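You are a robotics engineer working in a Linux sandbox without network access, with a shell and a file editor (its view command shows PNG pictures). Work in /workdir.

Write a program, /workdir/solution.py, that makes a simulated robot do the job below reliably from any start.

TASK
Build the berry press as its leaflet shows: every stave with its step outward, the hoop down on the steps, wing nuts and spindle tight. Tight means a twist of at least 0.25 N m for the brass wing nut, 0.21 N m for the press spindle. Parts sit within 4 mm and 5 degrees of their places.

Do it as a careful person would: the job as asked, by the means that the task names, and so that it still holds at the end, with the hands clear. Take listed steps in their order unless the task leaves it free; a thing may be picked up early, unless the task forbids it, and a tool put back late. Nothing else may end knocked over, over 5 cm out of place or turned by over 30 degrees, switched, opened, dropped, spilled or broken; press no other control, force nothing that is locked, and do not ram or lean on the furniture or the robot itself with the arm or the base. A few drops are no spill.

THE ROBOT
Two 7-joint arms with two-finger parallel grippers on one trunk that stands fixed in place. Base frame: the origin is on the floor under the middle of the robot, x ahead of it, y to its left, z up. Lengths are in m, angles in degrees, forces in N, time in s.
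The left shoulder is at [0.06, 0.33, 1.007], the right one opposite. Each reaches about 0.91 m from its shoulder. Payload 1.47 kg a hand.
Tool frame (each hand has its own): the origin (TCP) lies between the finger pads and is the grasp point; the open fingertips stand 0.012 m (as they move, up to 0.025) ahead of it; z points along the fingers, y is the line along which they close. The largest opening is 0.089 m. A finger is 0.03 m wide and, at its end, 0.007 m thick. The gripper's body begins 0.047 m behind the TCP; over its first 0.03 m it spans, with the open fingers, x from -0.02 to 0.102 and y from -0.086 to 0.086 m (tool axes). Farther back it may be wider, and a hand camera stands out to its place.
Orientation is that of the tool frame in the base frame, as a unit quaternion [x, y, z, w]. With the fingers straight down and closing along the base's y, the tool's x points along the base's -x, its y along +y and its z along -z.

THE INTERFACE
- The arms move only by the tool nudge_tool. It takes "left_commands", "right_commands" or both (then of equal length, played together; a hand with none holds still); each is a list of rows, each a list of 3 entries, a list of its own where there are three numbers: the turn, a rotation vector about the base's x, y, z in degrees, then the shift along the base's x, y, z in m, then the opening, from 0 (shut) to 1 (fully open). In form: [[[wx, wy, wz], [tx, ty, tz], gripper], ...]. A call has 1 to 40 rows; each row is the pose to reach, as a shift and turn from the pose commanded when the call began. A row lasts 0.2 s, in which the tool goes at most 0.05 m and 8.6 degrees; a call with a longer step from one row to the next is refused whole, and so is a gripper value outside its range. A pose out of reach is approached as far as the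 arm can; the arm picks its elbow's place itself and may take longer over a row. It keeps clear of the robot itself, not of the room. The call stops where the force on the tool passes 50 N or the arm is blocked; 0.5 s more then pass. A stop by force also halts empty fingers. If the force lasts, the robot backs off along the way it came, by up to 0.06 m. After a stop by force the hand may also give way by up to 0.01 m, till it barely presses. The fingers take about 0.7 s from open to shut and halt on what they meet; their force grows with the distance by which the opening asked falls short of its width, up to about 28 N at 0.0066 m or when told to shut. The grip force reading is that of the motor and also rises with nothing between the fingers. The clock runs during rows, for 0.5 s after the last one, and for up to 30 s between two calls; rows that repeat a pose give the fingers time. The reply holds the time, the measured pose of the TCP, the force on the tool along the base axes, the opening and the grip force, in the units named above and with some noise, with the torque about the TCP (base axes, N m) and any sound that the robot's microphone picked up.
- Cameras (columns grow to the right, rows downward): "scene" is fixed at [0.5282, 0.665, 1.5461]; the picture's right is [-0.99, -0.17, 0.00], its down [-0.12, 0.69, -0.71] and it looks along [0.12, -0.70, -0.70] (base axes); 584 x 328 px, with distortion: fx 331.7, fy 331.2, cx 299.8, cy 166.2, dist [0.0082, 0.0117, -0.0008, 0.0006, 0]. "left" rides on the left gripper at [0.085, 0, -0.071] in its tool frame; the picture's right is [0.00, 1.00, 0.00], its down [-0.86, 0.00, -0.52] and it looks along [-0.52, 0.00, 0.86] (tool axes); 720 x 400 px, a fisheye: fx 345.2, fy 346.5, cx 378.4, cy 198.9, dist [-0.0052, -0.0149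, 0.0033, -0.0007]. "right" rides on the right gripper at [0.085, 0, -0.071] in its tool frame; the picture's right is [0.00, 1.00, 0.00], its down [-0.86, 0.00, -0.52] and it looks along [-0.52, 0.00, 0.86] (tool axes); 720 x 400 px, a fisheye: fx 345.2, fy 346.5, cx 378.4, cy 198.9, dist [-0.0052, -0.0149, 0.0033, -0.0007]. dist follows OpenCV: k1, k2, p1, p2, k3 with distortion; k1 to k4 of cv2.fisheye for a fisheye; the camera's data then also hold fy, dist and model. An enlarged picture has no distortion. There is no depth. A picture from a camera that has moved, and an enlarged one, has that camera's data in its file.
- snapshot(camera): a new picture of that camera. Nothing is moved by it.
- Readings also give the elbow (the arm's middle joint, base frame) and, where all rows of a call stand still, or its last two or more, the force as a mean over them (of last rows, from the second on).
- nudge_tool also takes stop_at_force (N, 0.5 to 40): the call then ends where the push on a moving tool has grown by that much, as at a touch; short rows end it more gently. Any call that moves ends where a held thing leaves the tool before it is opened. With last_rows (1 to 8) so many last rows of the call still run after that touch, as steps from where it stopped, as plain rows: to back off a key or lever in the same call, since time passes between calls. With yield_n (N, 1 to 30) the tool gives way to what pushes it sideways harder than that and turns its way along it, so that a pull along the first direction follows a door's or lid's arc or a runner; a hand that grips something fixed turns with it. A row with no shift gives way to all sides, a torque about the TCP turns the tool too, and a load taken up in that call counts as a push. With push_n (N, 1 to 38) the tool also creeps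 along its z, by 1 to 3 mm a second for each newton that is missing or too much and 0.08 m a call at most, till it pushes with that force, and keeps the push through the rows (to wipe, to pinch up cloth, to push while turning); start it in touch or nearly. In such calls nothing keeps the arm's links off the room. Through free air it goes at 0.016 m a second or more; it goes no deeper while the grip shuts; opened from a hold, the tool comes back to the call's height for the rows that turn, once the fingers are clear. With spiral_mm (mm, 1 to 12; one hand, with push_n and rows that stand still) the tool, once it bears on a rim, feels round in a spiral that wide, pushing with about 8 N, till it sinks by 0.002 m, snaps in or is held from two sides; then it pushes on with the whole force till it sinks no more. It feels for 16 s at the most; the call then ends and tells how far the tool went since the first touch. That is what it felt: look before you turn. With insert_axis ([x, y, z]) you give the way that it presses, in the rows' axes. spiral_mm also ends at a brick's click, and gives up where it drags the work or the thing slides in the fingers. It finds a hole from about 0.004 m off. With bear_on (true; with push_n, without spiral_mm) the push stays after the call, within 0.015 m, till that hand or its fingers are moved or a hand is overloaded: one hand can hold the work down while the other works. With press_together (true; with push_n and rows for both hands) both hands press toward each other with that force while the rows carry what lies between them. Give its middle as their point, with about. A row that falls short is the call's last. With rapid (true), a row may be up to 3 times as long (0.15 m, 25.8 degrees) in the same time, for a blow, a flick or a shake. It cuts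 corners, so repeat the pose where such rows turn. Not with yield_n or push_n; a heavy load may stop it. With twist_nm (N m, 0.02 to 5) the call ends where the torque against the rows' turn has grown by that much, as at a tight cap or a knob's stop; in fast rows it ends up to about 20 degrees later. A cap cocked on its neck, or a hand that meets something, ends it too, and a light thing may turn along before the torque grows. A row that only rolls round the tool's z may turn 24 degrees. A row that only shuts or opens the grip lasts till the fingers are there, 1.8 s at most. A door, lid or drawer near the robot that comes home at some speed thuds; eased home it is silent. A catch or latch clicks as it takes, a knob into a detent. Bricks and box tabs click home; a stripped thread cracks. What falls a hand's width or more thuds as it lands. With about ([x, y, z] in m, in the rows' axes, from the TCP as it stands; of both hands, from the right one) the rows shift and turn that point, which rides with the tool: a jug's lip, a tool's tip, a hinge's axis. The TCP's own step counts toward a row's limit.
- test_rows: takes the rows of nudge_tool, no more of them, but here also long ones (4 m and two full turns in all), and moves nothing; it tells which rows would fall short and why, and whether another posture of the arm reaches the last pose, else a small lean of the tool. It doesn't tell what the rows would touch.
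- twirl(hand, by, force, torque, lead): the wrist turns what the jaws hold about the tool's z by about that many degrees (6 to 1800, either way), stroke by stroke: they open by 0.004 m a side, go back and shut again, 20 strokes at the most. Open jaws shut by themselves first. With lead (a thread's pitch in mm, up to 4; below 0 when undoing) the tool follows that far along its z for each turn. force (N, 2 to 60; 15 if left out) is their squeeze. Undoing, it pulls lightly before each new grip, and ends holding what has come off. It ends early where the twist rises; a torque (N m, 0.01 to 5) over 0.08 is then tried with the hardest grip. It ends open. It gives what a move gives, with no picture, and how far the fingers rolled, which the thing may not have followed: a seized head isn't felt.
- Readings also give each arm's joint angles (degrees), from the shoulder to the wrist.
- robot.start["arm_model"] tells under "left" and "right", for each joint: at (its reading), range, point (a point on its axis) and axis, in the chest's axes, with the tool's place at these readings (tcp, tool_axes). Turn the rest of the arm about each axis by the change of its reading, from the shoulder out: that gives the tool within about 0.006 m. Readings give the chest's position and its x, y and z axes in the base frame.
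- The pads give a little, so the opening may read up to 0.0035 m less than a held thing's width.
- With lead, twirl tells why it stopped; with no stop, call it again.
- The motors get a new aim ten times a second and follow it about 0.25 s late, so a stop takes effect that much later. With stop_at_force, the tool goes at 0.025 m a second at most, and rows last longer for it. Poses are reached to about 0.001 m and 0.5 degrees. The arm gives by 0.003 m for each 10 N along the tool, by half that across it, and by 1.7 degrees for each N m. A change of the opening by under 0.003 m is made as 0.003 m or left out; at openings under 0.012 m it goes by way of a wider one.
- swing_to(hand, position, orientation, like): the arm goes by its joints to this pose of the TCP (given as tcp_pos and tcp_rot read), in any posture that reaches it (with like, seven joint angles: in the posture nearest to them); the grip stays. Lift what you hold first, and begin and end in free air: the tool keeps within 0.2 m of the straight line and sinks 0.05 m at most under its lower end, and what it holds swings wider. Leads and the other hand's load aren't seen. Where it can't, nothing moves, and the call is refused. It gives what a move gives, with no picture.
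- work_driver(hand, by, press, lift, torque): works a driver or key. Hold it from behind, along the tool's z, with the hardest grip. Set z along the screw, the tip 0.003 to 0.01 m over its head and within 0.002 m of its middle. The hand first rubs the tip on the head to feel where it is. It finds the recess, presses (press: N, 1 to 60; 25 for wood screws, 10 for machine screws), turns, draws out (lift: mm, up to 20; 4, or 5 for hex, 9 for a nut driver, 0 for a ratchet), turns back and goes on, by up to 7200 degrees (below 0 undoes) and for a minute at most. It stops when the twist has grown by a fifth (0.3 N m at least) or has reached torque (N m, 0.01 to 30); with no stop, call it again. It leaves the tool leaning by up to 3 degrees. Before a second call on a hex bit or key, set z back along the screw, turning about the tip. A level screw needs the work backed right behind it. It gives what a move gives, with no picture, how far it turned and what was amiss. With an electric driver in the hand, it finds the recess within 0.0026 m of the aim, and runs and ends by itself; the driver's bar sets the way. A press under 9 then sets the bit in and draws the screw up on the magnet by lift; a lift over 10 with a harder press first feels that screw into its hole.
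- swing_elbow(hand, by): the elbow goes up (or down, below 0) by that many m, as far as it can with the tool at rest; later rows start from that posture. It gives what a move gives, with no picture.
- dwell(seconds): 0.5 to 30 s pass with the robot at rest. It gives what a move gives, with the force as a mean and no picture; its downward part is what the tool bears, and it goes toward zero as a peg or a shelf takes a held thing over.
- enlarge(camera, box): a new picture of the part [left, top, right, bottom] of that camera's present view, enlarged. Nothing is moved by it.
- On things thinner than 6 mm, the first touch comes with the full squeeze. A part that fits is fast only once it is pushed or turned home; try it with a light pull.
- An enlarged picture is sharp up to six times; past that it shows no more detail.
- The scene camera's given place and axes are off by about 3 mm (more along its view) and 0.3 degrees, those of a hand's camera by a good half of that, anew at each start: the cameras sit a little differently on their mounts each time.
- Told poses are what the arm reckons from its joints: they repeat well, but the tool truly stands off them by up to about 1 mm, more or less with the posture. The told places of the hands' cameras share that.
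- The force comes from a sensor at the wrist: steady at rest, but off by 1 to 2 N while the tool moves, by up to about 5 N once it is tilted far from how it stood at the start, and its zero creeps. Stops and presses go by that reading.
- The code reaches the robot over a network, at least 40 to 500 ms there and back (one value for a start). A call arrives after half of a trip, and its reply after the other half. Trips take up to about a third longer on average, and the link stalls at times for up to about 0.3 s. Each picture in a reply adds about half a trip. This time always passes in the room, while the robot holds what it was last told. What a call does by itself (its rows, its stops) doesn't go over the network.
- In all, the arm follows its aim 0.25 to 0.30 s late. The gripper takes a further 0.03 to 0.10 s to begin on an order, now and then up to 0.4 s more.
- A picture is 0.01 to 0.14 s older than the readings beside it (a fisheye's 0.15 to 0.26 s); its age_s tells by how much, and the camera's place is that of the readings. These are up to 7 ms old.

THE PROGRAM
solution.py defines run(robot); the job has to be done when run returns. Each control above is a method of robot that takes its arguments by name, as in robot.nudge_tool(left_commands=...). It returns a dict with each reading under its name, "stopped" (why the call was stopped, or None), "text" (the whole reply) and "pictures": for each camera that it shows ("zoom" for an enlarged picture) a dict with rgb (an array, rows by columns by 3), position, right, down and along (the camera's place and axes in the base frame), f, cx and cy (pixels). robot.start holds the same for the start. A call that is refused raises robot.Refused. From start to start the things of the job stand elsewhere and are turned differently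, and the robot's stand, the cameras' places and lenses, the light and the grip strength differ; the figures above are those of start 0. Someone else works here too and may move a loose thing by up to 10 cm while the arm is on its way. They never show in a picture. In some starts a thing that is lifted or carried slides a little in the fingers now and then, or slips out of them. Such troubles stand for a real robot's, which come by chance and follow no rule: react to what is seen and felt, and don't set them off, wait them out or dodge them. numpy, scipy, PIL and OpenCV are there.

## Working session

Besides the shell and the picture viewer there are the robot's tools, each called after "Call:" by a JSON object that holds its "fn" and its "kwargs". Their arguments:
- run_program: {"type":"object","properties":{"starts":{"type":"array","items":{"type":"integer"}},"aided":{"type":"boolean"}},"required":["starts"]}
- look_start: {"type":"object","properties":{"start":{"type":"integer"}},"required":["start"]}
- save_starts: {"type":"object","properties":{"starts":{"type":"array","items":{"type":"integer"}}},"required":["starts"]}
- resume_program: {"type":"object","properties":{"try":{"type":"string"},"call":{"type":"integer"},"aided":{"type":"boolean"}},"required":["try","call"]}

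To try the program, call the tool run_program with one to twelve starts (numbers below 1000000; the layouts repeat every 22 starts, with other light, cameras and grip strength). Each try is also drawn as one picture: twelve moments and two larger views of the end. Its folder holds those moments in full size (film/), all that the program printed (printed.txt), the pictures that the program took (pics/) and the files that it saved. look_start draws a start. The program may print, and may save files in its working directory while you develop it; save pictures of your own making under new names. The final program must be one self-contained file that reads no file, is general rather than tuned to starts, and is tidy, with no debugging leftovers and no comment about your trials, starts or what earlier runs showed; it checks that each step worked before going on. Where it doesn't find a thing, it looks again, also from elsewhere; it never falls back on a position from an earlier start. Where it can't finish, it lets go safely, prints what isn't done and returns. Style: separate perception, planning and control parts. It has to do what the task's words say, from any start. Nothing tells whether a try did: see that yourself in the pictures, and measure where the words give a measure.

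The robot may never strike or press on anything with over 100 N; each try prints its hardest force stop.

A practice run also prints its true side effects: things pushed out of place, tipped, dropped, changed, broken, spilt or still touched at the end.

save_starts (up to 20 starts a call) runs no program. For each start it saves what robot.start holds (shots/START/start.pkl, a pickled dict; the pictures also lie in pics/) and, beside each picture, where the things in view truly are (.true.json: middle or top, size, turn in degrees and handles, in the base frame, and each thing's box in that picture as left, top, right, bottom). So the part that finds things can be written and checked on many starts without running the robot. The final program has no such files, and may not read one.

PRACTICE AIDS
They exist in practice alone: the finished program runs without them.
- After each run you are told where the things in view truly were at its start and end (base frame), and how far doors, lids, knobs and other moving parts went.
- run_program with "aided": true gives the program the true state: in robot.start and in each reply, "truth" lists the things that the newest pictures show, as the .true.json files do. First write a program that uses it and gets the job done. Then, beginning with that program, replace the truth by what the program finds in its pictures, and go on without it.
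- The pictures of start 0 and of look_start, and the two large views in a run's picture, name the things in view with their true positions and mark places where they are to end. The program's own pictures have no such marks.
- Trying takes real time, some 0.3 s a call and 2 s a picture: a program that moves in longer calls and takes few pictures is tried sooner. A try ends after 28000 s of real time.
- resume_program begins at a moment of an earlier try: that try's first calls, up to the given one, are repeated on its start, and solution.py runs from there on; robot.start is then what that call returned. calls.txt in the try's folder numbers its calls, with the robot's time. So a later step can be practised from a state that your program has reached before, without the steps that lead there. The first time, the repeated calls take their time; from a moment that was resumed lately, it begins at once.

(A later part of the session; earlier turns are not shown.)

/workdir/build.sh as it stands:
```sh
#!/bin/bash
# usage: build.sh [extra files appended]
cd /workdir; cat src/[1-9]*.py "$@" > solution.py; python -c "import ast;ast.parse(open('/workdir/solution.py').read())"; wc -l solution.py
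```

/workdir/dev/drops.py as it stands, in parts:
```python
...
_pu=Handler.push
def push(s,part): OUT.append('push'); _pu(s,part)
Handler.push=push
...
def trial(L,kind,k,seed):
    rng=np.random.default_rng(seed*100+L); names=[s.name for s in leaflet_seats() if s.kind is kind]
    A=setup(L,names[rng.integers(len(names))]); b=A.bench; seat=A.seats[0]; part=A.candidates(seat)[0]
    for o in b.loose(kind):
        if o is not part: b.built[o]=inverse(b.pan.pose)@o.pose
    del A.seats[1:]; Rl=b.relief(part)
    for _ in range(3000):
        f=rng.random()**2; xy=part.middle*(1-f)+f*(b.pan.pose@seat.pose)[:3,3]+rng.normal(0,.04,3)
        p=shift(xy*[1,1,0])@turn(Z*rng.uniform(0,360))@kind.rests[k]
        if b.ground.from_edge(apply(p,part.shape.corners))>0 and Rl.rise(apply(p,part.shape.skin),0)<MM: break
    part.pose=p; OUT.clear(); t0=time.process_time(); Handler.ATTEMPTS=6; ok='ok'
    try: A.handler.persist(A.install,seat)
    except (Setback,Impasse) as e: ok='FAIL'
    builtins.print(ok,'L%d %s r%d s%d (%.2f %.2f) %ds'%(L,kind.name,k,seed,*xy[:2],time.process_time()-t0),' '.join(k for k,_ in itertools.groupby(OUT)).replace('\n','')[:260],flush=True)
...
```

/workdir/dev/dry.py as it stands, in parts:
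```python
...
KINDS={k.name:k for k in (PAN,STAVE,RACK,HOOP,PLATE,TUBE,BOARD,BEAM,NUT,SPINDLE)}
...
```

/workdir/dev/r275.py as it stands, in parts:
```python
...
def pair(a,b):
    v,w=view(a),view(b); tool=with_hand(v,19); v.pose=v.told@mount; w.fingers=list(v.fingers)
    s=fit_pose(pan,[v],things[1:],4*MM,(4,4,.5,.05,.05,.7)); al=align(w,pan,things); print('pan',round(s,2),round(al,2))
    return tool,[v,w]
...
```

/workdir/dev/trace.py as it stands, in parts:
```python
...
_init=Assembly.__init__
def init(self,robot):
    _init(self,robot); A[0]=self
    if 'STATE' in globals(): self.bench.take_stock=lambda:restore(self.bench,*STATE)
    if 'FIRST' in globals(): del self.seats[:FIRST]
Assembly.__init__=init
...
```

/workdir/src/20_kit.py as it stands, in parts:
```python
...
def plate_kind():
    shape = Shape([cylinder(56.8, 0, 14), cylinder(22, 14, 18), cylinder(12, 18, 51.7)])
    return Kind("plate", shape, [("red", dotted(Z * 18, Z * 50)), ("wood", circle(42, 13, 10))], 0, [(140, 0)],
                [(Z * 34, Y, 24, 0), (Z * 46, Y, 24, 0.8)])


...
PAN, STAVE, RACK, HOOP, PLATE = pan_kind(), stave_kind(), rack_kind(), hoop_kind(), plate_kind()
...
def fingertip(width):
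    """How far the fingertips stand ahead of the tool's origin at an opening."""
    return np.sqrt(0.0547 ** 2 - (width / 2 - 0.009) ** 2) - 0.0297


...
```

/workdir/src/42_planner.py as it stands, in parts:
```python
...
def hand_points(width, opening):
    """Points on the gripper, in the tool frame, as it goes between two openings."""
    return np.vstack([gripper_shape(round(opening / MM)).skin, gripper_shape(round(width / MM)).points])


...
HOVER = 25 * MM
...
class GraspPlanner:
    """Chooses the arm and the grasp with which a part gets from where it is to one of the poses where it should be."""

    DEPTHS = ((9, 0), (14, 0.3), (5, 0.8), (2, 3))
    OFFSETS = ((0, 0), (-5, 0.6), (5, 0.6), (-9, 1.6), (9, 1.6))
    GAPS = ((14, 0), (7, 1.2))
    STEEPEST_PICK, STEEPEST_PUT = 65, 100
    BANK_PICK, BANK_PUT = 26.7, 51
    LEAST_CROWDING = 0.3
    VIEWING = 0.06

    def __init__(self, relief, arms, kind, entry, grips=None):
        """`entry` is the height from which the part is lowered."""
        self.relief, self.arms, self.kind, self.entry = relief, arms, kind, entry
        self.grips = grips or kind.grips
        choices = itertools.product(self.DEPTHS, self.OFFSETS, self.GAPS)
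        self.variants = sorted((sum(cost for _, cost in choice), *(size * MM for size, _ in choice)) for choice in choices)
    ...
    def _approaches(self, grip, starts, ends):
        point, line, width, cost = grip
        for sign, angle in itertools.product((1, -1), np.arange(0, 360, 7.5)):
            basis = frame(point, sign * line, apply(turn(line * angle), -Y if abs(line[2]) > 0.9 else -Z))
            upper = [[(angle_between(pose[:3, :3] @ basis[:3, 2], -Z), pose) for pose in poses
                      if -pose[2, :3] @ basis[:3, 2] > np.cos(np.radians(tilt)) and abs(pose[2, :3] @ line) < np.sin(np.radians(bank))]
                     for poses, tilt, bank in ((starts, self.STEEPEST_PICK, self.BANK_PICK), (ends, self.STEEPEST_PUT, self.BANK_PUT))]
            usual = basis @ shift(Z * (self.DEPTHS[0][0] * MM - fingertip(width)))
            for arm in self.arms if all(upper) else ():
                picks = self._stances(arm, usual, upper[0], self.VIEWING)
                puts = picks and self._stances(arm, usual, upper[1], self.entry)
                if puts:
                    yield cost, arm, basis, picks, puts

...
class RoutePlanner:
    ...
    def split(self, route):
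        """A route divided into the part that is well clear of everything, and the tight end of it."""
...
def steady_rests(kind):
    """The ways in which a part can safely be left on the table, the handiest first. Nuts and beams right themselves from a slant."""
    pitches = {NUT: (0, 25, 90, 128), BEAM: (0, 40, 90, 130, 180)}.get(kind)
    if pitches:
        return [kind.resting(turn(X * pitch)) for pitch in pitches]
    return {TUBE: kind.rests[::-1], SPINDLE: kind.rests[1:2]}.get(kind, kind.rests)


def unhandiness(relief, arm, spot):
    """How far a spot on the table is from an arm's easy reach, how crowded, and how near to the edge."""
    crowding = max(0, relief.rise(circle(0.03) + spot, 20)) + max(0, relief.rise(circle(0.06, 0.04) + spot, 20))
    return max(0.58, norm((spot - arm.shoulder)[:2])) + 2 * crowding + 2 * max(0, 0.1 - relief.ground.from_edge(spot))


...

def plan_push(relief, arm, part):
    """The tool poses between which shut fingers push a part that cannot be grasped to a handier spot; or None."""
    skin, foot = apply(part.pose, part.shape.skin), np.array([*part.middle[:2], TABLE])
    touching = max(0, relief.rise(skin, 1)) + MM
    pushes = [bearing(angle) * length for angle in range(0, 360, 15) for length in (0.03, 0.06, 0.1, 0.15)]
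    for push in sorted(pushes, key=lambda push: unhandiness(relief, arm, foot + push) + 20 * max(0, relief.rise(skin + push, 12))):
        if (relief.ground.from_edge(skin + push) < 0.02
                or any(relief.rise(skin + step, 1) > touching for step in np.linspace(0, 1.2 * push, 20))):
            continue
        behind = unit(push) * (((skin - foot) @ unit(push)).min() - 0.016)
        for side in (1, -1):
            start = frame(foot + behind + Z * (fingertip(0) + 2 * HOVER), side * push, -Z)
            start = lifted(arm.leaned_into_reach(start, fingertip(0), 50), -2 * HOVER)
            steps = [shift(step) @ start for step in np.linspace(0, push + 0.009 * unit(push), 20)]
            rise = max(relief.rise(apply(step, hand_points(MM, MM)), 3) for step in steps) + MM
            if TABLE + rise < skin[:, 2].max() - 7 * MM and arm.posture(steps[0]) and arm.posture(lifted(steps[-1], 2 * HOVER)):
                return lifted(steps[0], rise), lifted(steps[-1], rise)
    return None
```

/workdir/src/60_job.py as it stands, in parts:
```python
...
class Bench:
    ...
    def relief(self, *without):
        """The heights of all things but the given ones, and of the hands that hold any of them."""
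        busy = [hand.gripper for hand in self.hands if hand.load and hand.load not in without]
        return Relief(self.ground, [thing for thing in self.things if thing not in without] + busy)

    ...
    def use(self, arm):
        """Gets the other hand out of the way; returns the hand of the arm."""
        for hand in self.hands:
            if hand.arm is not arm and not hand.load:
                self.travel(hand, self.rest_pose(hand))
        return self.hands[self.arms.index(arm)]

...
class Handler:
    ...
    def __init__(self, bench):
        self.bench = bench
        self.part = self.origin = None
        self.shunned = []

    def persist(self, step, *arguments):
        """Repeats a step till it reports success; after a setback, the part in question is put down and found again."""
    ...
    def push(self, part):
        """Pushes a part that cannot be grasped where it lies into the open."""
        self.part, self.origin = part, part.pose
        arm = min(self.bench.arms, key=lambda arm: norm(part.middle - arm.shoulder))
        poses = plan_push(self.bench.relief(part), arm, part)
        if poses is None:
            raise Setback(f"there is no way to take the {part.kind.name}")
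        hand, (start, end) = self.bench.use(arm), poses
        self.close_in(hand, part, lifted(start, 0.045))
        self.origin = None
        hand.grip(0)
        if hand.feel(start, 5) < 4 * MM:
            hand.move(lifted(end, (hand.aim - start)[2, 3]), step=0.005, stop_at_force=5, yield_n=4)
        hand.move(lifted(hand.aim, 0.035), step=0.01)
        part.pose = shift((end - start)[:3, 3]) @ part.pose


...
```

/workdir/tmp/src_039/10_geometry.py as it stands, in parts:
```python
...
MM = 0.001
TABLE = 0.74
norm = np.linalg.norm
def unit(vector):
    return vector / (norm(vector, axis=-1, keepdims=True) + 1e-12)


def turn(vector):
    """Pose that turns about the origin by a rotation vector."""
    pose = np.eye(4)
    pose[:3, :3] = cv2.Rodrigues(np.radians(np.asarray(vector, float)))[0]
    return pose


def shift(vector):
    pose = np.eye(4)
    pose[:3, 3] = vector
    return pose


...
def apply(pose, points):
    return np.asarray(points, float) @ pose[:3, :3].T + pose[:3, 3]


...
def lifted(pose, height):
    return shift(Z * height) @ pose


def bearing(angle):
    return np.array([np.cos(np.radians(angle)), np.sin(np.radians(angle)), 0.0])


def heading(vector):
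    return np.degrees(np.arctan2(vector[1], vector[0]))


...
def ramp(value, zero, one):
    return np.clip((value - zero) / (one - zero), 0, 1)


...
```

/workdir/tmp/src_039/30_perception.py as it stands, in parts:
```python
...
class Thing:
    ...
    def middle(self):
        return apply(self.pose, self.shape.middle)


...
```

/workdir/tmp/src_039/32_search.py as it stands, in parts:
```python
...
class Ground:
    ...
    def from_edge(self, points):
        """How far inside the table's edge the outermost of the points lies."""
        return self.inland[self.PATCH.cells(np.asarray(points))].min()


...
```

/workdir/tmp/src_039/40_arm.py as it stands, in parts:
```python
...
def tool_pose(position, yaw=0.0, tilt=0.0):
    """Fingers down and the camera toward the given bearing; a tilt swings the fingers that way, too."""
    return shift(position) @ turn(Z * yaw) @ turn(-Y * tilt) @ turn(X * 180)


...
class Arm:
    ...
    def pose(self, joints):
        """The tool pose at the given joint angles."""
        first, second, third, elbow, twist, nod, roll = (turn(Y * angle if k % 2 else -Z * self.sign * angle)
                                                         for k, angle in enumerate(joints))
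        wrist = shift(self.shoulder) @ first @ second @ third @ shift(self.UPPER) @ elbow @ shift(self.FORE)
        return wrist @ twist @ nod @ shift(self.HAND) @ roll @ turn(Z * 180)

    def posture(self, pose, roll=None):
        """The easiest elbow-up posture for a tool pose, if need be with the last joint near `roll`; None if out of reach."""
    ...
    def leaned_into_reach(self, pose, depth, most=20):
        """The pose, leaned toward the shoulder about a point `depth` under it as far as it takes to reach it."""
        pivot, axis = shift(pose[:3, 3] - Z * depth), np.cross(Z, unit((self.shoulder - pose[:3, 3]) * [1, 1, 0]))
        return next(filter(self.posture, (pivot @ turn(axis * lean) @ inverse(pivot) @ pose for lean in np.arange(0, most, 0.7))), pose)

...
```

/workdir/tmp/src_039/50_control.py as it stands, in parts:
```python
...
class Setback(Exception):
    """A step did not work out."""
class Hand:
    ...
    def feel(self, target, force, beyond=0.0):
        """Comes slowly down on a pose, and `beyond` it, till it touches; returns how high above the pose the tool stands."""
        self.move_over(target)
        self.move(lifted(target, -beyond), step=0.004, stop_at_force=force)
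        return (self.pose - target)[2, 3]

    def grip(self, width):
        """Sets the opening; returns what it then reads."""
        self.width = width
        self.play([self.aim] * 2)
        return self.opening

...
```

View /workdir/tmp/m.png

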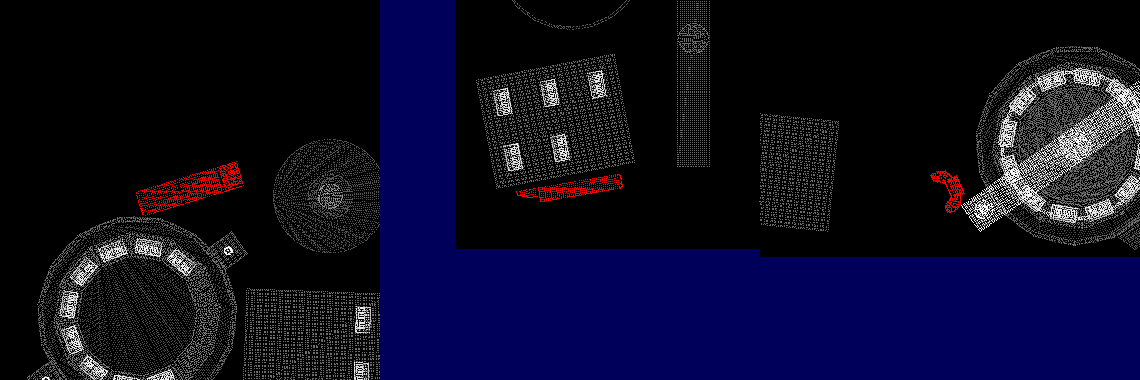

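```bash
cd /workdir && pkill -f drops.py; python - <<'E'
p='src/42_planner.py'; s=open(p).read()
a=s.index('def plan_push(')
s=s[:a]+'''def plan_stroke(relief, arm, skin, push, attitude):
    """The tool poses between which shut fingers in an attitude give a push to the points of a part; None if they have no room."""
    own, ahead = hand_points(MM, MM), unit(push)
    tool = shift([*skin.mean(0)[:2], TABLE + 2 * HOVER]) @ attitude @ shift(-Z * fingertip(0))
    tool = shift(ahead * (((skin - skin.mean(0)) @ ahead).min() - 0.016)) @ tool
    tool = lifted(arm.leaned_into_reach(tool, fingertip(0), 50), -2 * HOVER)
    points = apply(tool, own)
    start = shift(ahead * ((skin @ ahead).min() - (points[points[:, 2] < skin[:, 2].max()] @ ahead).max() - 5 * MM)) @ tool
    steps, rise = [shift(step) @ start for step in np.linspace(0, push + 5 * MM * ahead, 20)], 0
    for step in steps:
        rise = max(rise, relief.rise(apply(step, own), 3) + MM)
        if TABLE + rise > skin[:, 2].max() - 7 * MM:
            return None
    start, end = lifted(steps[0], rise), lifted(steps[-1], rise)
    return (start, end) if arm.posture(start) and arm.posture(lifted(end, 0.035)) else None


def plan_push(relief, arms, part):
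    """An arm, and the tool poses between which it pushes a part that cannot be grasped to a handier spot; or None."""
    skin, foot = apply(part.pose, part.shape.skin), np.array([*part.middle[:2], TABLE])
    touching = max(0, relief.rise(skin, 1)) + MM
    pushes = [bearing(angle) * length for angle in range(0, 360, 15) for length in (0.03, 0.06, 0.1, 0.15)]
    pushes = [push for push in pushes if relief.ground.from_edge(skin + push) >= 0.02
              and all(relief.rise(skin + step, 1) <= touching for step in np.linspace(0, 1.2 * push, 20))]
    leans = [[Z * 0], *([bearing(angle) * lean for angle in range(0, 360, 45)] for lean in (15, 30))]
    for tilts, arm in itertools.product(leans, sorted(arms, key=lambda arm: norm(foot - arm.shoulder))):
        pushes.sort(key=lambda push: unhandiness(relief, arm, foot + push) + 20 * max(0, relief.rise(skin + push, 12)))
        for push, side, tilt in itertools.product(pushes, (90, -90, 0, 180), tilts):
            stroke = plan_stroke(relief, arm, skin, push, turn(tilt) @ tool_pose(Z * 0, heading(push) + side))
            if stroke:
                return arm, *stroke
    return None


'''
s=s.replace("""    BANK_PICK, BANK_PUT = 26.7, 51
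""","""    FIRM_BANK, FRAIL_BANK = 26.7, 51.5
""")
s=s.replace("""        point, line, width, cost = grip
""","""        point, line, width, cost = grip
        bank = self.FIRM_BANK if any(grip is firm for firm in self.kind.firm_grips) else self.FRAIL_BANK
""")
s=s.replace("""for poses, tilt, bank in ((starts, self.STEEPEST_PICK, self.BANK_PICK), (ends, self.STEEPEST_PUT, self.BANK_PUT))]""","""for poses, tilt in ((starts, self.STEEPEST_PICK), (ends, self.STEEPEST_PUT))]""")
s=s.replace("BEAM: (0, 40, 90, 130, 180)}","BEAM: (0, 40, 90, 130, 180), PLATE: (0, 45, 60, 140)}")
s=s.replace("Nuts and beams right themselves from a slant.","From a slant, it tips toward upright.")
open(p,'w').write(s)
p='src/20_kit.py'; s=open(p).read()
s=s.replace("""[(Z * 34, Y, 24, 0), (Z * 46, Y, 24, 0.8)])""","""[(Z * 34, Y, 24, 0), (Z * 46, Y, 24, 0.8)], frail=[([0, 45, 7], Z, 14, 8)])""")
open(p,'w').write(s)
p='src/60_job.py'; s=open(p).read()
s=s.replace("""        arm = min(self.bench.arms, key=lambda arm: norm(part.middle - arm.shoulder))
        poses = plan_push(self.bench.relief(part), arm, part)
        if poses is None:
            raise Setback(f"there is no way to take the {part.kind.name}")
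        hand, (start, end) = self.bench.use(arm), poses
""","""        plan = plan_push(self.bench.relief(part), self.bench.arms, part)
        if plan is None:
            raise Setback(f"there is no way to take the {part.kind.name}")
        arm, start, end = plan
        hand = self.bench.use(arm)
""")
open(p,'w').write(s)
E
cat > dev/one.py <<'E'
import sys; CASES=[c.split(',') for c in sys.argv[1:]]; sys.argv=['x']
exec(open('/workdir/dev/drops.py').read())
for L,n,k,s in CASES: trial(int(L),next(v for m,v in KINDS.items() if n in m),int(k),int(s))
E
sed -i "s/^def push(s,part): OUT.append('push'); _pu(s,part)/def push(s,part): m=part.middle; _pu(s,part); OUT.append('push%s'%((part.middle-m)[:2]*1000).astype(int))/" dev/drops.py
export OMP_NUM_THREADS=1; (timeout 550 python dev/one.py 8,stave,2,20 3,stave,4,41 18,nut,2,21 18,nut,1,11 8,beam,1,10 18,beam,1,11 8,beam,2,20 > tmp/a.txt 2>&1 ) & (timeout 550 python dev/drops.py plate:1 2 13 18 > tmp/b.txt 2>&1); wait; cut -c1-250 tmp/a.txt tmp/b.txt
```

```text
FAIL L8 stave r2 s20 (0.73 -0.00) 71s   !!Setback: there is no way to take the stave.
ok L3 stave r4 s41 (0.55 0.31) 44s push[  0 -34] F-sta:L9.2/8>8/r3,20 @90 sta:L19.6/60>30/r2,1
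FAIL L18 wing nut r2 s21 (0.56 0.19) 345s push[33 -9]   !!Setback: there is no way to take the wing nut.
ok L18 wing nut r1 s11 (0.56 -0.29) 74s push[ 32 -56] F-win:R10.9/0>67/r20,12/w44 swing @25
FAIL L13 plate r1 s10 (0.75 -0.09) 254s F-pla:L17.6/50>56/r3,3/w14 swing   !!Setback: there is no clear way for the hand. F-pla:L18.6/50>56/r3,3/w14 swing   !!Setback: there is no clear way for the hand. F-pla:L19.6/50>56/r3,3/w14 swing   !!Setback: 
ok L13 plate r1 s11 (0.72 -0.11) 29s F-pla:R15.6/54>65/r8,12/w14 swing @45
ok L18 plate r1 s10 (0.74 -0.01) 13s F-pla:L12.8/50>45/r8,20/w14 @45
FAIL L18 plate r1 s11 (0.77 -0.08) 39s UNREACH push[ 16 -62] push[-9 33] UNREACH push[  9 -33] push[-9 33] UNREACH push[  9 -33] push[-9 33]
```

```bash
cd /workdir && python - <<'E'
p='src/42_planner.py'; s=open(p).read()
a=s.index('def plan_stroke(')
s=s[:a]+'''def plan_stroke(relief, arm, part, push, attitude):
    """The tool poses between which shut fingers in an attitude give a part a push; None if they have no room for that."""
    own, corners, ahead = hand_points(MM, MM), apply(part.pose, part.shape.corners), unit(push)
    tool, top = shift([*part.middle[:2], TABLE]) @ attitude @ shift(-Z * fingertip(0)), corners[:, 2].max()
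    points = apply(tool, own)
    behind = ahead * ((corners @ ahead).min() - (points[points[:, 2] < top] @ ahead).max())
    steps, rise = np.linspace(behind - 8 * MM * ahead, behind + push, 20), 0
    for step in steps:
        rise = max(rise, relief.rise(points + step, 3) + MM)
        if TABLE + rise > top - 7 * MM:
            return None
    start, end = (shift(step + Z * rise) @ tool for step in steps[[0, -1]])
    return (start, end) if all(arm.posture(lifted(pose, height)) for pose in (start, end) for height in (0.045, 0)) else None


def plan_push(relief, arms, part):
    """An arm, and the tool poses between which it pushes a part that cannot be grasped to a handier spot; or None."""
    skin, foot = apply(part.pose, part.shape.skin), np.array([*part.middle[:2], TABLE])
    touching = max(0, relief.rise(skin, 1)) + MM
    pushes = [bearing(angle) * length for angle in range(0, 360, 15) for length in (0.03, 0.06, 0.1, 0.15)]
    pushes = [(unhandiness(relief, arm, foot + push) + 20 * max(0, relief.rise(skin + push, 12)), arm, push)
              for push in pushes if relief.ground.from_edge(skin + push) >= 0.02
              and all(relief.rise(skin + step, 1) <= touching for step in np.linspace(0, 1.2 * push, 20)) for arm in arms]
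    leans = [Z * 0, *(bearing(angle) * lean for angle in range(0, 360, 45) for lean in (12, 25, 40))]
    stances = [(norm(lean) / 400 + cost, lean, yaw) for lean in leans for yaw, cost in ((90, 0), (-90, 0), (0, 0.02), (180, 0.02))]
    for (_, arm, push), (_, lean, yaw) in sorted(itertools.product(pushes, stances), key=lambda pair: pair[0][0] + pair[1][0]):
        stroke = plan_stroke(relief, arm, part, push, turn(lean) @ tool_pose(Z * 0, heading(push) + yaw))
        if stroke:
            return arm, *stroke
    return None


'''
open(p,'w').write(s)
E
export OMP_NUM_THREADS=1; (timeout 550 python dev/one.py 8,stave,2,20 3,stave,4,41 18,nut,2,21 18,nut,1,11  > tmp/a.txt 2>&1 ) & (timeout 550 python dev/one.py  8,beam,1,10 18,beam,1,11 8,beam,2,20 13,nut,1,12 13,nut,3,32 3,spindle,6,61 > tmp/b.txt 2>&1); wait; cut -c1-250 tmp/a.txt tmp/b.txt
```

```text
FAIL L8 stave r2 s20 (0.73 -0.00) 40s   !!Setback: there is no way to take the stave.
ok L3 stave r4 s41 (0.55 0.31) 39s push[  0 -37] F-sta:L8.2/8>8/r3,20 @90 sta:L19.6/60>30/r2,1
ok L18 wing nut r2 s21 (0.56 0.19) 79s push[157   0] F-win:L10.7/0>67/r20,5/w44 @25
ok L18 wing nut r1 s11 (0.56 -0.29) 77s push[ 33 -58] F-win:R10.9/0>67/r20,12/w44 swing @25
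ok L8 beam r1 s10 (0.65 0.17) 8s push[104 -27] F-bea:L9.8/8>50/r20,20/w28 @40
ok L18 beam r1 s11 (0.62 0.18) 10s push[107   0] F-bea:L9.0/0>50/r20,8/w28 @40
ok L8 beam r2 s20 (0.64 0.22) 5s F-bea:L13.1/18>52/r12,12 @130 F-bea:L8.6/0>50/r20,20/w28 @40
ok L13 wing nut r1 s12 (0.54 -0.34) 62s push[104 -27] F-win:R11.4/0>67/r12,8/w44 @25
ok L13 wing nut r3 s32 (0.75 -0.07) 36s F-win:R10.6/15>53/r5,12/w45 @90 push[  0 -67] F-win:R11.8/0>67/r12,5/w44 @25
ok L3 spindle r6 s61 (0.71 -0.11) 42s push[76 76] push[ 0 37] push[  9 -36] push[18 32] F-spi:L18.4/30>65/r5,1/w13 @86 spi:L5.5/18>68/r12,8/w13
```

```bash
cd /workdir && python - <<'E'
p='src/42_planner.py'; s=open(p).read()
s=s.replace("""    tool, top = shift([*part.middle[:2], TABLE]) @ attitude @ shift(-Z * fingertip(0)), corners[:, 2].max()
    points = apply(tool, own)
""","""    tool = shift(part.middle) @ attitude @ shift(-Z * fingertip(0))
    tool = lifted(tool, TABLE - apply(tool, own)[:, 2].min())
    points, top = apply(tool, own), corners[:, 2].max()
""")
s=s.replace("for lean in (12, 25, 40))]","for lean in (12, 24, 36, 48))]")
open(p,'w').write(s)
p='dev/drops.py'; s=open(p).read()
s=s.replace("""        p=shift(xy*[1,1,0])""","""        if seed>=500: xy=np.array([rng.uniform(.8,.92),rng.uniform(-.5,.1),0])
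        p=shift(xy*[1,1,0])""")
open(p,'w').write(s)
E
export OMP_NUM_THREADS=1; (timeout 560 python dev/one.py 8,stave,2,20 3,stave,1,500 3,stave,3,501 8,stave,2,502 8,tube,1,503 8,spindle,1,504 8,spindle,1,505  > tmp/a.txt 2>&1 ) & (timeout 560 python dev/one.py  13,nut,1,500 13,nut,3,501 18,nut,0,502 18,nut,2,503 3,nut,1,504  > tmp/b.txt 2>&1); wait; cut -c1-250 tmp/a.txt tmp/b.txt
```

```text
FAIL L8 stave r2 s20 (0.73 -0.00) 50s   !!Setback: there is no way to take the stave.
ok L3 stave r1 s500 (0.84 0.03) 37s push[-53 -93] F-sta:R15.2/8>8/r2,20/w25 @90 F-sta:R10.0/15>75/r20,20/w25 @0
ok L3 stave r3 s501 (0.85 -0.39) 2s F-sta:R6.7/30>60/r5,20 @0
ok L8 stave r2 s502 (0.83 -0.18) 16s push[32 18] push[-33  58] F-sta:R14.1/45>45/r3,3/w25 @0
FAIL L8 tube r1 s503 (0.88 -0.15) 70s push[-9 36] push[  9 -36] push[-9 36] push[  9 -36] push[-9 36] push[  9 -36]
ok L8 spindle r1 s504 (0.80 -0.37) 1s spi:R9.0/13>90/r20,12/w13
ok L8 spindle r1 s505 (0.91 -0.46) 9s F-spi:R11.7/45>45/r20,20/w25 @86 spi:R5.8/18>67/r20,8/w13
FAIL L13 wing nut r1 s500 (0.89 -0.36) 88s F-spi:R10.2/48>49/r5,12/w13 @86 push[ -78 -136] push[-67   0] push[ 18 -32] push[-18  32] push[ 18 -32]
ok L13 wing nut r3 s501 (0.80 -0.17) 39s F-win:R7.8/23>15/r20,20/w45 @90 F-win:R11.2/0>67/r12,12/w44 @25 swing
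ok L18 wing nut r0 s502 (0.80 -0.15) 1s win:R4.6/23>22/r20,5
FAIL L18 wing nut r2 s503 (0.88 0.02) 105s push[ -9 -36] push[-27 104] push[-40 152] push[-157    0] push[-36   9] push[37  0]
ok L3 wing nut r1 s504 (0.86 -0.11) 60s push[   0 -107] push[-93  53] push[-53 -93] F-win:R12.8/0>67/r3,8/w44 @25
```

```bash
cd /workdir && python - <<'E'
p='src/42_planner.py'; s=open(p).read()
a=s.index('def plan_push(')
s=s[:a]+'''def plan_push(relief, arms, part, shunned):
    """An arm and the tool poses between which it pushes a part to a handier spot, away from the shunned poses; or None."""
    def drawback(arm, push):
        return (unhandiness(relief, arm, foot + push) + 20 * max(0, relief.rise(skin + push, 12))
                + 0.2 * sum(ramp(norm((foot + push - pose[:3, 3])[:2]), 0.06, 0.02) for pose in shunned))

    skin, foot = apply(part.pose, part.shape.skin), np.array([*part.middle[:2], TABLE])
    touching = max(0, relief.rise(skin, 1)) + MM
    pushes = [bearing(angle) * length for angle in range(0, 360, 15) for length in (0.03, 0.06, 0.1, 0.15)]
    pushes = [(drawback(arm, push), arm, push) for push in pushes if relief.ground.from_edge(skin + push) >= 0.02
              and all(relief.rise(skin + step, 1) <= touching for step in np.linspace(0, 1.2 * push, 20)) for arm in arms]
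    leans = [Z * 0, *(bearing(angle) * lean for angle in range(0, 360, 45) for lean in (12, 24, 36, 48))]
    stances = [(norm(lean) / 600 + cost, lean, yaw) for lean in leans for yaw, cost in ((90, 0), (-90, 0), (0, 0.03), (180, 0.03))]
    for (_, arm, push), (_, lean, yaw) in sorted(itertools.product(pushes, stances), key=lambda pair: pair[0][0] + pair[1][0]):
        stroke = plan_stroke(relief, arm, part, push, turn(lean) @ tool_pose(Z * 0, heading(push) + yaw))
        if stroke:
            return arm, *stroke
    return None


'''
open(p,'w').write(s)
p='src/60_job.py'; s=open(p).read()
s=s.replace("""        plan = plan_push(self.bench.relief(part), self.bench.arms, part)
""","""        plan = plan_push(self.bench.relief(part), self.bench.arms, part, self.shunned)
""")
s=s.replace("""        self.origin = None
        hand.grip(0)
        if hand.feel(start, 5)""","""        self.origin = None
        self.shunned.append(shift(part.middle))
        hand.grip(0)
        if hand.feel(start, 5)""")
open(p,'w').write(s)
E
export OMP_NUM_THREADS=1; (timeout 560 python dev/one.py 8,tube,1,503 18,nut,2,21 3,spindle,6,61 18,plate,1,11 8,stave,2,502  > tmp/a.txt 2>&1 ) & (timeout 560 python dev/one.py  13,nut,1,500  18,nut,2,503 3,nut,1,504 13,nut,1,12 > tmp/b.txt 2>&1); wait; cut -c1-250 tmp/a.txt tmp/b.txt
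```

```text
ok L8 tube r1 s503 (0.88 -0.15) 30s push[-26 -26] push[-111  111] push[-53 -93] tub:R7.3/23>68/r20,3
ok L18 wing nut r2 s21 (0.56 0.19) 78s push[157   0] F-win:L10.7/0>67/r20,5/w44 @25
ok L3 spindle r6 s61 (0.71 -0.11) 37s push[76 76] push[ 0 37] push[   0 -107] F-spi:R6.9/60>35/r20,20/w13 @86 spi:R5.8/18>67/r20,8/w13
ok L18 plate r1 s11 (0.77 -0.08) 23s push[-9 36] F-pla:R16.0/56>69/r8,20/w14 @45
ok L8 stave r2 s502 (0.83 -0.18) 14s push[32 18] push[-33  58] F-sta:R14.1/45>45/r3,3/w25 @0
FAIL L13 wing nut r1 s500 (0.89 -0.36) 91s F-spi:R10.2/48>49/r5,12/w13 @86 push[ -78 -136] push[-67   0] push[ 18 -32] UNREACH push[ 40 152] UNREACH swing push[-152   40]
FAIL L18 wing nut r2 s503 (0.88 0.02) 95s push[ -9 -36] push[-27 104] push[-40 152] push[-157    0] push[-36   9] push[93 53]
FAIL L3 wing nut r1 s504 (0.86 -0.11) 78s push[-76  76] push[-26  26] push[17 65] push[-111  111] push[-58  33] push[32 18]
ok L13 wing nut r1 s12 (0.54 -0.34) 57s push[104 -27] F-win:R11.4/0>67/r12,8/w44 @25
```

```bash
cd /workdir && export OMP_NUM_THREADS=1; ./build.sh dev/trace.py; (timeout 570 python dev/dry.py 0 1 2 4 5 6 7 9 10 11 > tmp/a.txt 2>&1 ) & (timeout 570 python dev/dry.py 12 14 15 16 17 19 20 21 > tmp/b.txt 2>&1); wait; cut -c1-250 tmp/a.txt tmp/b.txt
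```

```text
2443 solution.py
L0 50s pan(599, -46, -54) rod634 pan:R4.7/15>15/r20,3 F-win:R9.1/38>38/r12,12/w44 F-win:R10.7/0>67/r12,12/w44 win:R6.2/25>0/r20,5 spi:R5.1/26>52/r8,5/w13
L1 50s pan(602, -46, -52) rod640 pan:R4.7/15>15/r20,3 F-win:R5.7/15>15/r5,20/w45 F-spi:R9.2/17>16/r12,20/w25 spi:R5.4/18>67/r20,8/w13
L2 33s pan(607, 38, -56) rod669 pan:R3.5/15>15/r20,20 win:R4.2/0>0/r3,5 win:R8.5/22>23/r3,5 spi:R6.0/11>75/r20,8/w13
L4 31s pan(602, 65, -59) rod670 pan:R3.4/15>15/r20,20 pla:R4.1/15>15/r20,5 spi:R6.2/26>60/r12,5/w13
L5 34s pan(607, 51, -57) rod670 pan:R3.7/15>15/r20,20 spi:R6.3/11>75/r12,8/w13
L6 34s pan(602, 59, -53) rod678 pan:R4.9/30>30/r20,20 sta:R4.1/7>8/r5,3 spi:R5.4/20>75/r20,8/w13
L7 31s pan(608, 57, -64) rod661 pan:R4.9/30>30/r20,8 pla:R5.4/22>22/r20,3 win:R4.5/15>15/r5,5 spi:R4.4/13>68/r20,8/w13
L9 39s pan(602, -50, -47) rod648 pan:R3.1/7>7/r20,12 sta:L4.6/15>15/r20,3 win:R5.1/8>7/r5,5 F-spi:R13.3/46>45/r5,20/w25 spi:R5.8/18>68/r20,8/w13
L10 33s pan(600, -66, -62) rod614 pan:R1.5/0>0/r20,20 win:R7.3/37>38/r12,5 spi:R6.0/11>75/r12,8/w13
L11 33s pan(606, 39, -65) rod650 pan:R5.3/30>30/r20,5 F-spi:R11.0/29>45/r12,20/w25 spi:R5.8/18>68/r20,8/w13
L12 31s pan(603, 41, -55) rod668 pan:R4.9/30>30/r20,20 win:R4.0/7>7/r5,5 spi:R5.9/26>60/r20,5/w13
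L14 29s pan(599, 7, -49) rod662 pan:R2.4/15>15/r20,20 pla:R5.3/23>22/r20,3 spi:R6.0/26>60/r20,5/w13
L15 39s pan(603, -55, -49) rod644 pan:R3.2/8>8/r20,12 win:R12.8/16>98/r20,3 spi:R6.0/26>60/r20,5/w13
L16 49s pan(602, -85, -45) rod642 pan:R2.2/15>15/r20,20 win:R6.4/30>30/r20,5 F-win:R6.4/8>8/r3,12/w45 spi:R5.7/11>75/r20,8/w13
L17 38s pan(600, 58, -54) rod674 pan:R4.9/30>30/r20,20 sta:R4.1/7>8/r5,5 hoo:L6.0/30>30/r20,2 win:R4.0/0>0/r5,5 spi:R6.1/10>75/r20,8/w13
L19 30s pan(604, -51, -50) rod644 pan:R3.4/15>15/r20,8 pla:R5.3/23>23/r20,3 win:R4.6/15>15/r12,5 spi:R6.2/11>75/r20,8/w13
L20 30s pan(606, 32, -64) rod650 pan:R5.5/30>30/r20,5 pla:R4.8/15>15/r20,3 spi:R6.0/10>75/r20,8/w13
L21 29s pan(603, -50, -67) rod612 pan:R2.4/15>15/r20,20 win:R8.4/30>30/r5,5 spi:R7.1/5>83/r12,8/w13
```

Call:
{"fn": "run_program", "kwargs": {"starts": [404,323]}}

```text
start 404: the program ran to its end; ended at 1236 s after 547 calls; force stops 0; side effects: none; picture: runs/040_start404/film.png
truly, at the start (base frame, m): berry press pan middle [0.737, 0.1, 0.825], turned -97.0 degrees; oak stave middle [0.55, 0.377, 0.8], turned 5.0 degrees; oak stave middle [0.554, 0.329, 0.8], turned 5.0 degrees; oak stave middle [0.558, 0.281, 0.8], turned 5.0 degrees; oak stave middle [0.606, 0.382, 0.8], turned 5.0 degrees; oak stave middle [0.61, 0.334, 0.8], turned 5.0 degrees; oak stave middle [0.614, 0.286, 0.8], turned 5.0 degrees; oak stave middle [0.545, -0.077, 0.8], turned 178.0 degrees; oak stave middle [0.543, -0.125, 0.8], turned 178.0 degrees; oak stave middle [0.541, -0.173, 0.8], turned 178.0 degrees; oak stave middle [0.6, -0.079, 0.8], turned 178.0 degrees; oak stave middle [0.599, -0.127, 0.8], turned 178.0 degrees; oak stave middle [0.597, -0.175, 0.8], turned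 178.0 degrees; steel hoop middle [0.754, 0.349, 0.748], turned 166.0 degrees; round pressing plate middle [0.721, -0.141, 0.766], turned 20.0 degrees; oak cross beam middle [0.557, 0.091, 0.754], turned -79.0 degrees
truly, at the end (base frame, m): berry press pan middle [0.592, 0.05, 0.825], turned -59.0 degrees; oak stave middle [0.533, 0.071, 0.808], turned 76.0 degrees; oak stave middle [0.581, 0.121, 0.808], turned 16.0 degrees; oak stave middle [0.648, 0.105, 0.808], turned -43.0 degrees; oak stave middle [0.667, 0.074, 0.808], turned -74.0 degrees; oak stave middle [0.55, 0.103, 0.808], turned 46.0 degrees; oak stave middle [0.617, 0.122, 0.808], turned -14.0 degrees; oak stave middle [0.667, 0.038, 0.808], turned -104.0 degrees; oak stave middle [0.62, -0.012, 0.808], turned -163.0 degrees; oak stave middle [0.553, 0.005, 0.808], turned 136.0 degrees; oak stave middle [0.534, 0.035, 0.808], turned 106.0 degrees; oak stave middle [0.65, 0.007, 0.808], turned -134.0 degrees; oak stave middle [0.584, -0.013, 0.808], turned 166.0 degrees; steel hoop middle [0.6, 0.054, 0.847], turned 108.0 degrees; round pressing plate middle [0.601, 0.055, 0.782], turned 17.0 degrees; oak cross beam middle [0.601, 0.055, 0.884], turned -59.0 degrees

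start 323: the program ran to its end; ended at 1305 s after 557 calls; force stops 0; side effects: none; picture: runs/040_start323/film.png
truly, at the start (base frame, m): berry press pan middle [0.73, 0.0, 0.825], turned -90.0 degrees; oak stave middle [0.562, 0.283, 0.8], turned 0.0 degrees; oak stave middle [0.562, 0.235, 0.8], turned 0.0 degrees; oak stave middle [0.562, 0.187, 0.8], turned 0.0 degrees; oak stave middle [0.618, 0.283, 0.8], turned 0.0 degrees; oak stave middle [0.618, 0.235, 0.8], turned 0.0 degrees; oak stave middle [0.618, 0.187, 0.8], turned 0.0 degrees; oak stave middle [0.562, -0.187, 0.8], turned -180.0 degrees; oak stave middle [0.562, -0.235, 0.8], turned -180.0 degrees; oak stave middle [0.562, -0.283, 0.8], turned -180.0 degrees; oak stave middle [0.618, -0.187, 0.8], turned -180.0 degrees; oak stave middle [0.618, -0.235, 0.8], turned -180.0 degrees; oak stave middle [0.618, -0.283, 0.8], turned -180.0 degrees; steel hoop middle [0.765, 0.245, 0.748], turned -90.0 degrees; round pressing plate middle [0.795, -0.225, 0.766], turned 137.0 degrees; oak cross beam middle [0.56, 0.0, 0.754], turned -90.0 degrees
truly, at the end (base frame, m): berry press pan middle [0.599, -0.062, 0.825], turned -51.0 degrees; oak stave middle [0.67, -0.028, 0.808], turned -66.0 degrees; oak stave middle [0.55, -0.014, 0.808], turned 54.0 degrees; oak stave middle [0.614, 0.013, 0.808], turned -6.0 degrees; oak stave middle [0.538, -0.048, 0.808], turned 84.0 degrees; oak stave middle [0.579, 0.008, 0.808], turned 24.0 degrees; oak stave middle [0.647, 0.0, 0.808], turned -36.0 degrees; oak stave middle [0.675, -0.063, 0.808], turned -97.0 degrees; oak stave middle [0.634, -0.119, 0.808], turned -156.0 degrees; oak stave middle [0.565, -0.112, 0.808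], turned 144.0 degrees; oak stave middle [0.543, -0.084, 0.808], turned 113.0 degrees; oak stave middle [0.662, -0.097, 0.808], turned -126.0 degrees; oak stave middle [0.599, -0.125, 0.808], turned 174.0 degrees; steel hoop middle [0.606, -0.056, 0.847], turned -116.0 degrees; round pressing plate middle [0.606, -0.055, 0.782], turned -127.0 degrees; oak cross beam middle [0.606, -0.055, 0.884], turned -51.0 degrees
```

```bash
cd /workdir && cat dev/keep.sh dev/lg.sh && dev/keep.sh 040; grep -n "SAVE" runs/040_start404/log.txt | tail -10
```

```text
#!/bin/bash
# keep.sh RUNPREFIX: moves the pictures out of pics/, which a restart wipes
for d in /workdir/runs/$1*; do [ -d $d/pics ] && mkdir -p $d/kept && cp $d/pics/*zoom.* $d/kept/; done
for d in /workdir/runs/$1*; do echo "== ${d##*/}"; grep -h "^!!" $d/log.txt | cut -c10-130; done
#!/bin/bash
# lg.sh RUN from to
f=$(ls -d /workdir/runs/$1*|head -1)/log.txt
awk -v a=$2 -v b=${3:-99999} '/^#/{n=substr($1,2)+0} n>=a&&n<=b' $f | grep -v "^#[0-9]* look" | sed "s/ nudge//; s/{'stop_at_force': \([0-9.]*\)}/g\1/; s/the force on the tool changed by as much as w/TOUCH/" | if [ -z "$M" ]; then sed 's/ M [-0-9. ]*w/ w/'; else cat; fi | cut -c1-${W:-165}
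== 040_start323
307 Setback: the tube needs another grasp.
555 The berry press is built.
== 040_start404
546 The berry press is built.
419:== SAVE 294 install plate real 639 cpu 108
442:== SAVE 309 install tube 1 real 681 cpu 114
471:== SAVE 327 install tube 2 real 732 cpu 121
495:== SAVE 343 install beam real 763 cpu 123
519:== SAVE 359 install wing nut 1 real 801 cpu 129
578:== SAVE 408 tighten wing nut 1 real 977 cpu 131
602:== SAVE 424 install wing nut 2 real 1013 cpu 137
658:== SAVE 473 tighten wing nut 2 real 1203 cpu 139
684:== SAVE 491 install spindle real 1244 cpu 145
746:== SAVE 546 tighten spindle real 1443 cpu 149
```

```bash
cd /workdir && cat dev/state.py; ls runs/040_start404/s*.pkl | tr '\n' ' '
```

```text
import sys,base64,zlib,glob
f=glob.glob('/workdir/runs/%s*/**/s%03d.pkl'%(sys.argv[1],int(sys.argv[2])),recursive=True)[0]
open('/workdir/tmp/state.py','w').write('STATE=(%r,%d)\n'%(base64.b85encode(zlib.compress(open(f,'rb').read())),int(sys.argv[2])))
runs/040_start404/s020.pkl runs/040_start404/s027.pkl runs/040_start404/s047.pkl runs/040_start404/s058.pkl runs/040_start404/s073.pkl runs/040_start404/s089.pkl runs/040_start404/s105.pkl runs/040_start404/s120.pkl runs/040_start404/s136.pkl runs/040_start404/s153.pkl runs/040_start404/s168.pkl runs/040_start404/s185.pkl runs/040_start404/s202.pkl runs/040_start404/s226.pkl runs/040_start404/s242.pkl runs/040_start404/s262.pkl runs/040_start404/s278.pkl runs/040_start404/s294.pkl runs/040_start404/s309.pkl runs/040_start404/s327.pkl runs/040_start404/s343.pkl runs/040_start404/s359.pkl runs/040_start404/s408.pkl runs/040_start404/s424.pkl runs/040_start404/s473.pkl runs/040_start404/s491.pkl runs/040_start404/s546.pkl 
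```

```bash
cd /workdir && sed -n '345,385p' runs/039_start404/calls.txt | awk '{printf "%s:%s:%s ", $1,$2,substr($4,1,3)}'; echo; ls runs/039_start404/pics/*zoom.png | sed 's/.*\///' | sort -n | grep -n "^39[68]_"; grep enlarge runs/039_start404/calls.txt | awk '{print NR": "$1}' | sed -n '95,106p' | tr '\n' ' '; python dev/state.py 040_start404 327; echo "_todo(['beam'])" >> tmp/state.py; ./build.sh dev/trace.py tmp/state.py
```

```text
345:771.8:nud 346:773.7:nud 347:775.6:nud 348:777.3:nud 349:780.7:nud 350:780.9:enl 351:783.7:nud 352:783.9:enl 353:794.5:nud 354:794.6:enl 355:796.9:nud 356:797.0:enl 357:799.9:nud 358:803.4:nud 359:804.8:nud 360:806.7:nud 361:808.8:nud 362:809.0:enl 363:810.2:nud 364:812.8:nud 365:814.1:nud 366:817.5:nud 367:821.5:nud 368:821.6:enl 369:824.5:nud 370:824.6:enl 371:831.3:nud 372:831.4:enl 373:833.7:nud 374:833.8:enl 375:836.6:nud 376:840.1:nud 377:841.4:nud 378:843.3:nud 379:845.5:nud 380:846.6:nud 381:846.7:enl 382:848.0:nud 383:850.5:nud 384:851.8:nud 385:855.1:nud 
104:396_zoom.png
105:398_zoom.png
95: 322 96: 324 97: 330 98: 331 99: 333 100: 334 101: 339 102: 340 103: 343 104: 350 105: 352 106: 354 2445 solution.py
```

Call:
{"fn": "resume_program", "kwargs": {"try": "039_start404", "call": 352}}

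```text
start 404: the program ran to its end; ended at 784 s after 0 calls; force stops 0; side effects: none; picture: runs/041_start404/film.png
truly, at the start (base frame, m): berry press pan middle [0.737, 0.1, 0.825], turned -97.0 degrees; oak stave middle [0.55, 0.377, 0.8], turned 5.0 degrees; oak stave middle [0.554, 0.329, 0.8], turned 5.0 degrees; oak stave middle [0.558, 0.281, 0.8], turned 5.0 degrees; oak stave middle [0.606, 0.382, 0.8], turned 5.0 degrees; oak stave middle [0.61, 0.334, 0.8], turned 5.0 degrees; oak stave middle [0.614, 0.286, 0.8], turned 5.0 degrees; oak stave middle [0.545, -0.077, 0.8], turned 178.0 degrees; oak stave middle [0.543, -0.125, 0.8], turned 178.0 degrees; oak stave middle [0.541, -0.173, 0.8], turned 178.0 degrees; oak stave middle [0.6, -0.079, 0.8], turned 178.0 degrees; oak stave middle [0.599, -0.127, 0.8], turned 178.0 degrees; oak stave middle [0.597, -0.175, 0.8], turned 178.0 degrees; steel hoop middle [0.754, 0.349, 0.748], turned 166.0 degrees; round pressing plate middle [0.721, -0.141, 0.766], turned 20.0 degrees; oak cross beam middle [0.557, 0.091, 0.754], turned -79.0 degrees
truly, at the end (base frame, m): berry press pan middle [0.593, 0.049, 0.825], turned -59.0 degrees; oak stave middle [0.534, 0.071, 0.808], turned 76.0 degrees; oak stave middle [0.582, 0.121, 0.808], turned 16.0 degrees; oak stave middle [0.65, 0.103, 0.808], turned -44.0 degrees; oak stave middle [0.668, 0.072, 0.808], turned -74.0 degrees; oak stave middle [0.552, 0.102, 0.809], turned 46.0 degrees; oak stave middle [0.618, 0.121, 0.808], turned -14.0 degrees; oak stave middle [0.668, 0.037, 0.808], turned -104.0 degrees; oak stave middle [0.62, -0.013, 0.809], turned -164.0 degrees; oak stave middle [0.553, 0.004, 0.809], turned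 136.0 degrees; oak stave middle [0.535, 0.035, 0.809], turned 106.0 degrees; oak stave middle [0.651, 0.006, 0.808], turned -134.0 degrees; oak stave middle [0.585, -0.013, 0.809], turned 166.0 degrees; steel hoop middle [0.602, 0.055, 0.847], turned 106.0 degrees; round pressing plate middle [0.601, 0.053, 0.782], turned -44.0 degrees; oak cross beam middle [0.684, 0.174, 0.756], turned -2.0 degrees
```

```bash
cd /workdir && tail -8 runs/041_start404/log.txt
```

```text
  File "solution.py", line 1843, in __init__
    self.hands = [Hand(robot, side, readings) for side in ("left", "right")]
                  ~~~~^^^^^^^^^^^^^^^^^^^^^^^
  File "solution.py", line 1630, in __init__
    self.lens = robot.start["pictures"][side]
                ~~~~~~~~~~~~~~~~~~~~~~~^^^^^^
KeyError: 'left'
```

```bash
cd /workdir && python - <<'E'
p='dev/trace.py'; s=open(p).read()
s=s.replace("""def init(self,robot):
""","""def init(self,robot):
    if 'STATE' in globals():
        for c in ('left','right'): r=robot.snapshot(camera=c); P={**robot.start['pictures'],**r['pictures']}; robot.start.update(r); robot.start['pictures']=P
""")
open(p,'w').write(s)
E
./build.sh dev/trace.py tmp/state.py
```

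```text
2447 solution.py
```

Call:
{"fn": "resume_program", "kwargs": {"try": "039_start404", "call": 352}}

```text
start 404: the program ran to its end; ended at 876 s after 42 calls; force stops 0; side effects: none; picture: runs/042_start404/film.png
truly, at the start (base frame, m): berry press pan middle [0.737, 0.1, 0.825], turned -97.0 degrees; oak stave middle [0.55, 0.377, 0.8], turned 5.0 degrees; oak stave middle [0.554, 0.329, 0.8], turned 5.0 degrees; oak stave middle [0.558, 0.281, 0.8], turned 5.0 degrees; oak stave middle [0.606, 0.382, 0.8], turned 5.0 degrees; oak stave middle [0.61, 0.334, 0.8], turned 5.0 degrees; oak stave middle [0.614, 0.286, 0.8], turned 5.0 degrees; oak stave middle [0.545, -0.077, 0.8], turned 178.0 degrees; oak stave middle [0.543, -0.125, 0.8], turned 178.0 degrees; oak stave middle [0.541, -0.173, 0.8], turned 178.0 degrees; oak stave middle [0.6, -0.079, 0.8], turned 178.0 degrees; oak stave middle [0.599, -0.127, 0.8], turned 178.0 degrees; oak stave middle [0.597, -0.175, 0.8], turned 178.0 degrees; steel hoop middle [0.754, 0.349, 0.748], turned 166.0 degrees; round pressing plate middle [0.721, -0.141, 0.766], turned 20.0 degrees; oak cross beam middle [0.557, 0.091, 0.754], turned -79.0 degrees
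truly, at the end (base frame, m): berry press pan middle [0.593, 0.049, 0.825], turned -59.0 degrees; oak stave middle [0.534, 0.071, 0.808], turned 76.0 degrees; oak stave middle [0.582, 0.121, 0.808], turned 16.0 degrees; oak stave middle [0.65, 0.103, 0.808], turned -44.0 degrees; oak stave middle [0.668, 0.072, 0.808], turned -74.0 degrees; oak stave middle [0.552, 0.102, 0.809], turned 46.0 degrees; oak stave middle [0.618, 0.121, 0.808], turned -14.0 degrees; oak stave middle [0.668, 0.037, 0.808], turned -104.0 degrees; oak stave middle [0.62, -0.013, 0.809], turned -164.0 degrees; oak stave middle [0.553, 0.004, 0.809], turned 136.0 degrees; oak stave middle [0.535, 0.035, 0.808], turned 106.0 degrees; oak stave middle [0.651, 0.006, 0.808], turned -134.0 degrees; oak stave middle [0.585, -0.013, 0.809], turned 166.0 degrees; steel hoop middle [0.602, 0.055, 0.847], turned 106.0 degrees; round pressing plate middle [0.601, 0.053, 0.782], turned -44.0 degrees; oak cross beam middle [0.601, 0.054, 0.884], turned -59.0 degrees
```

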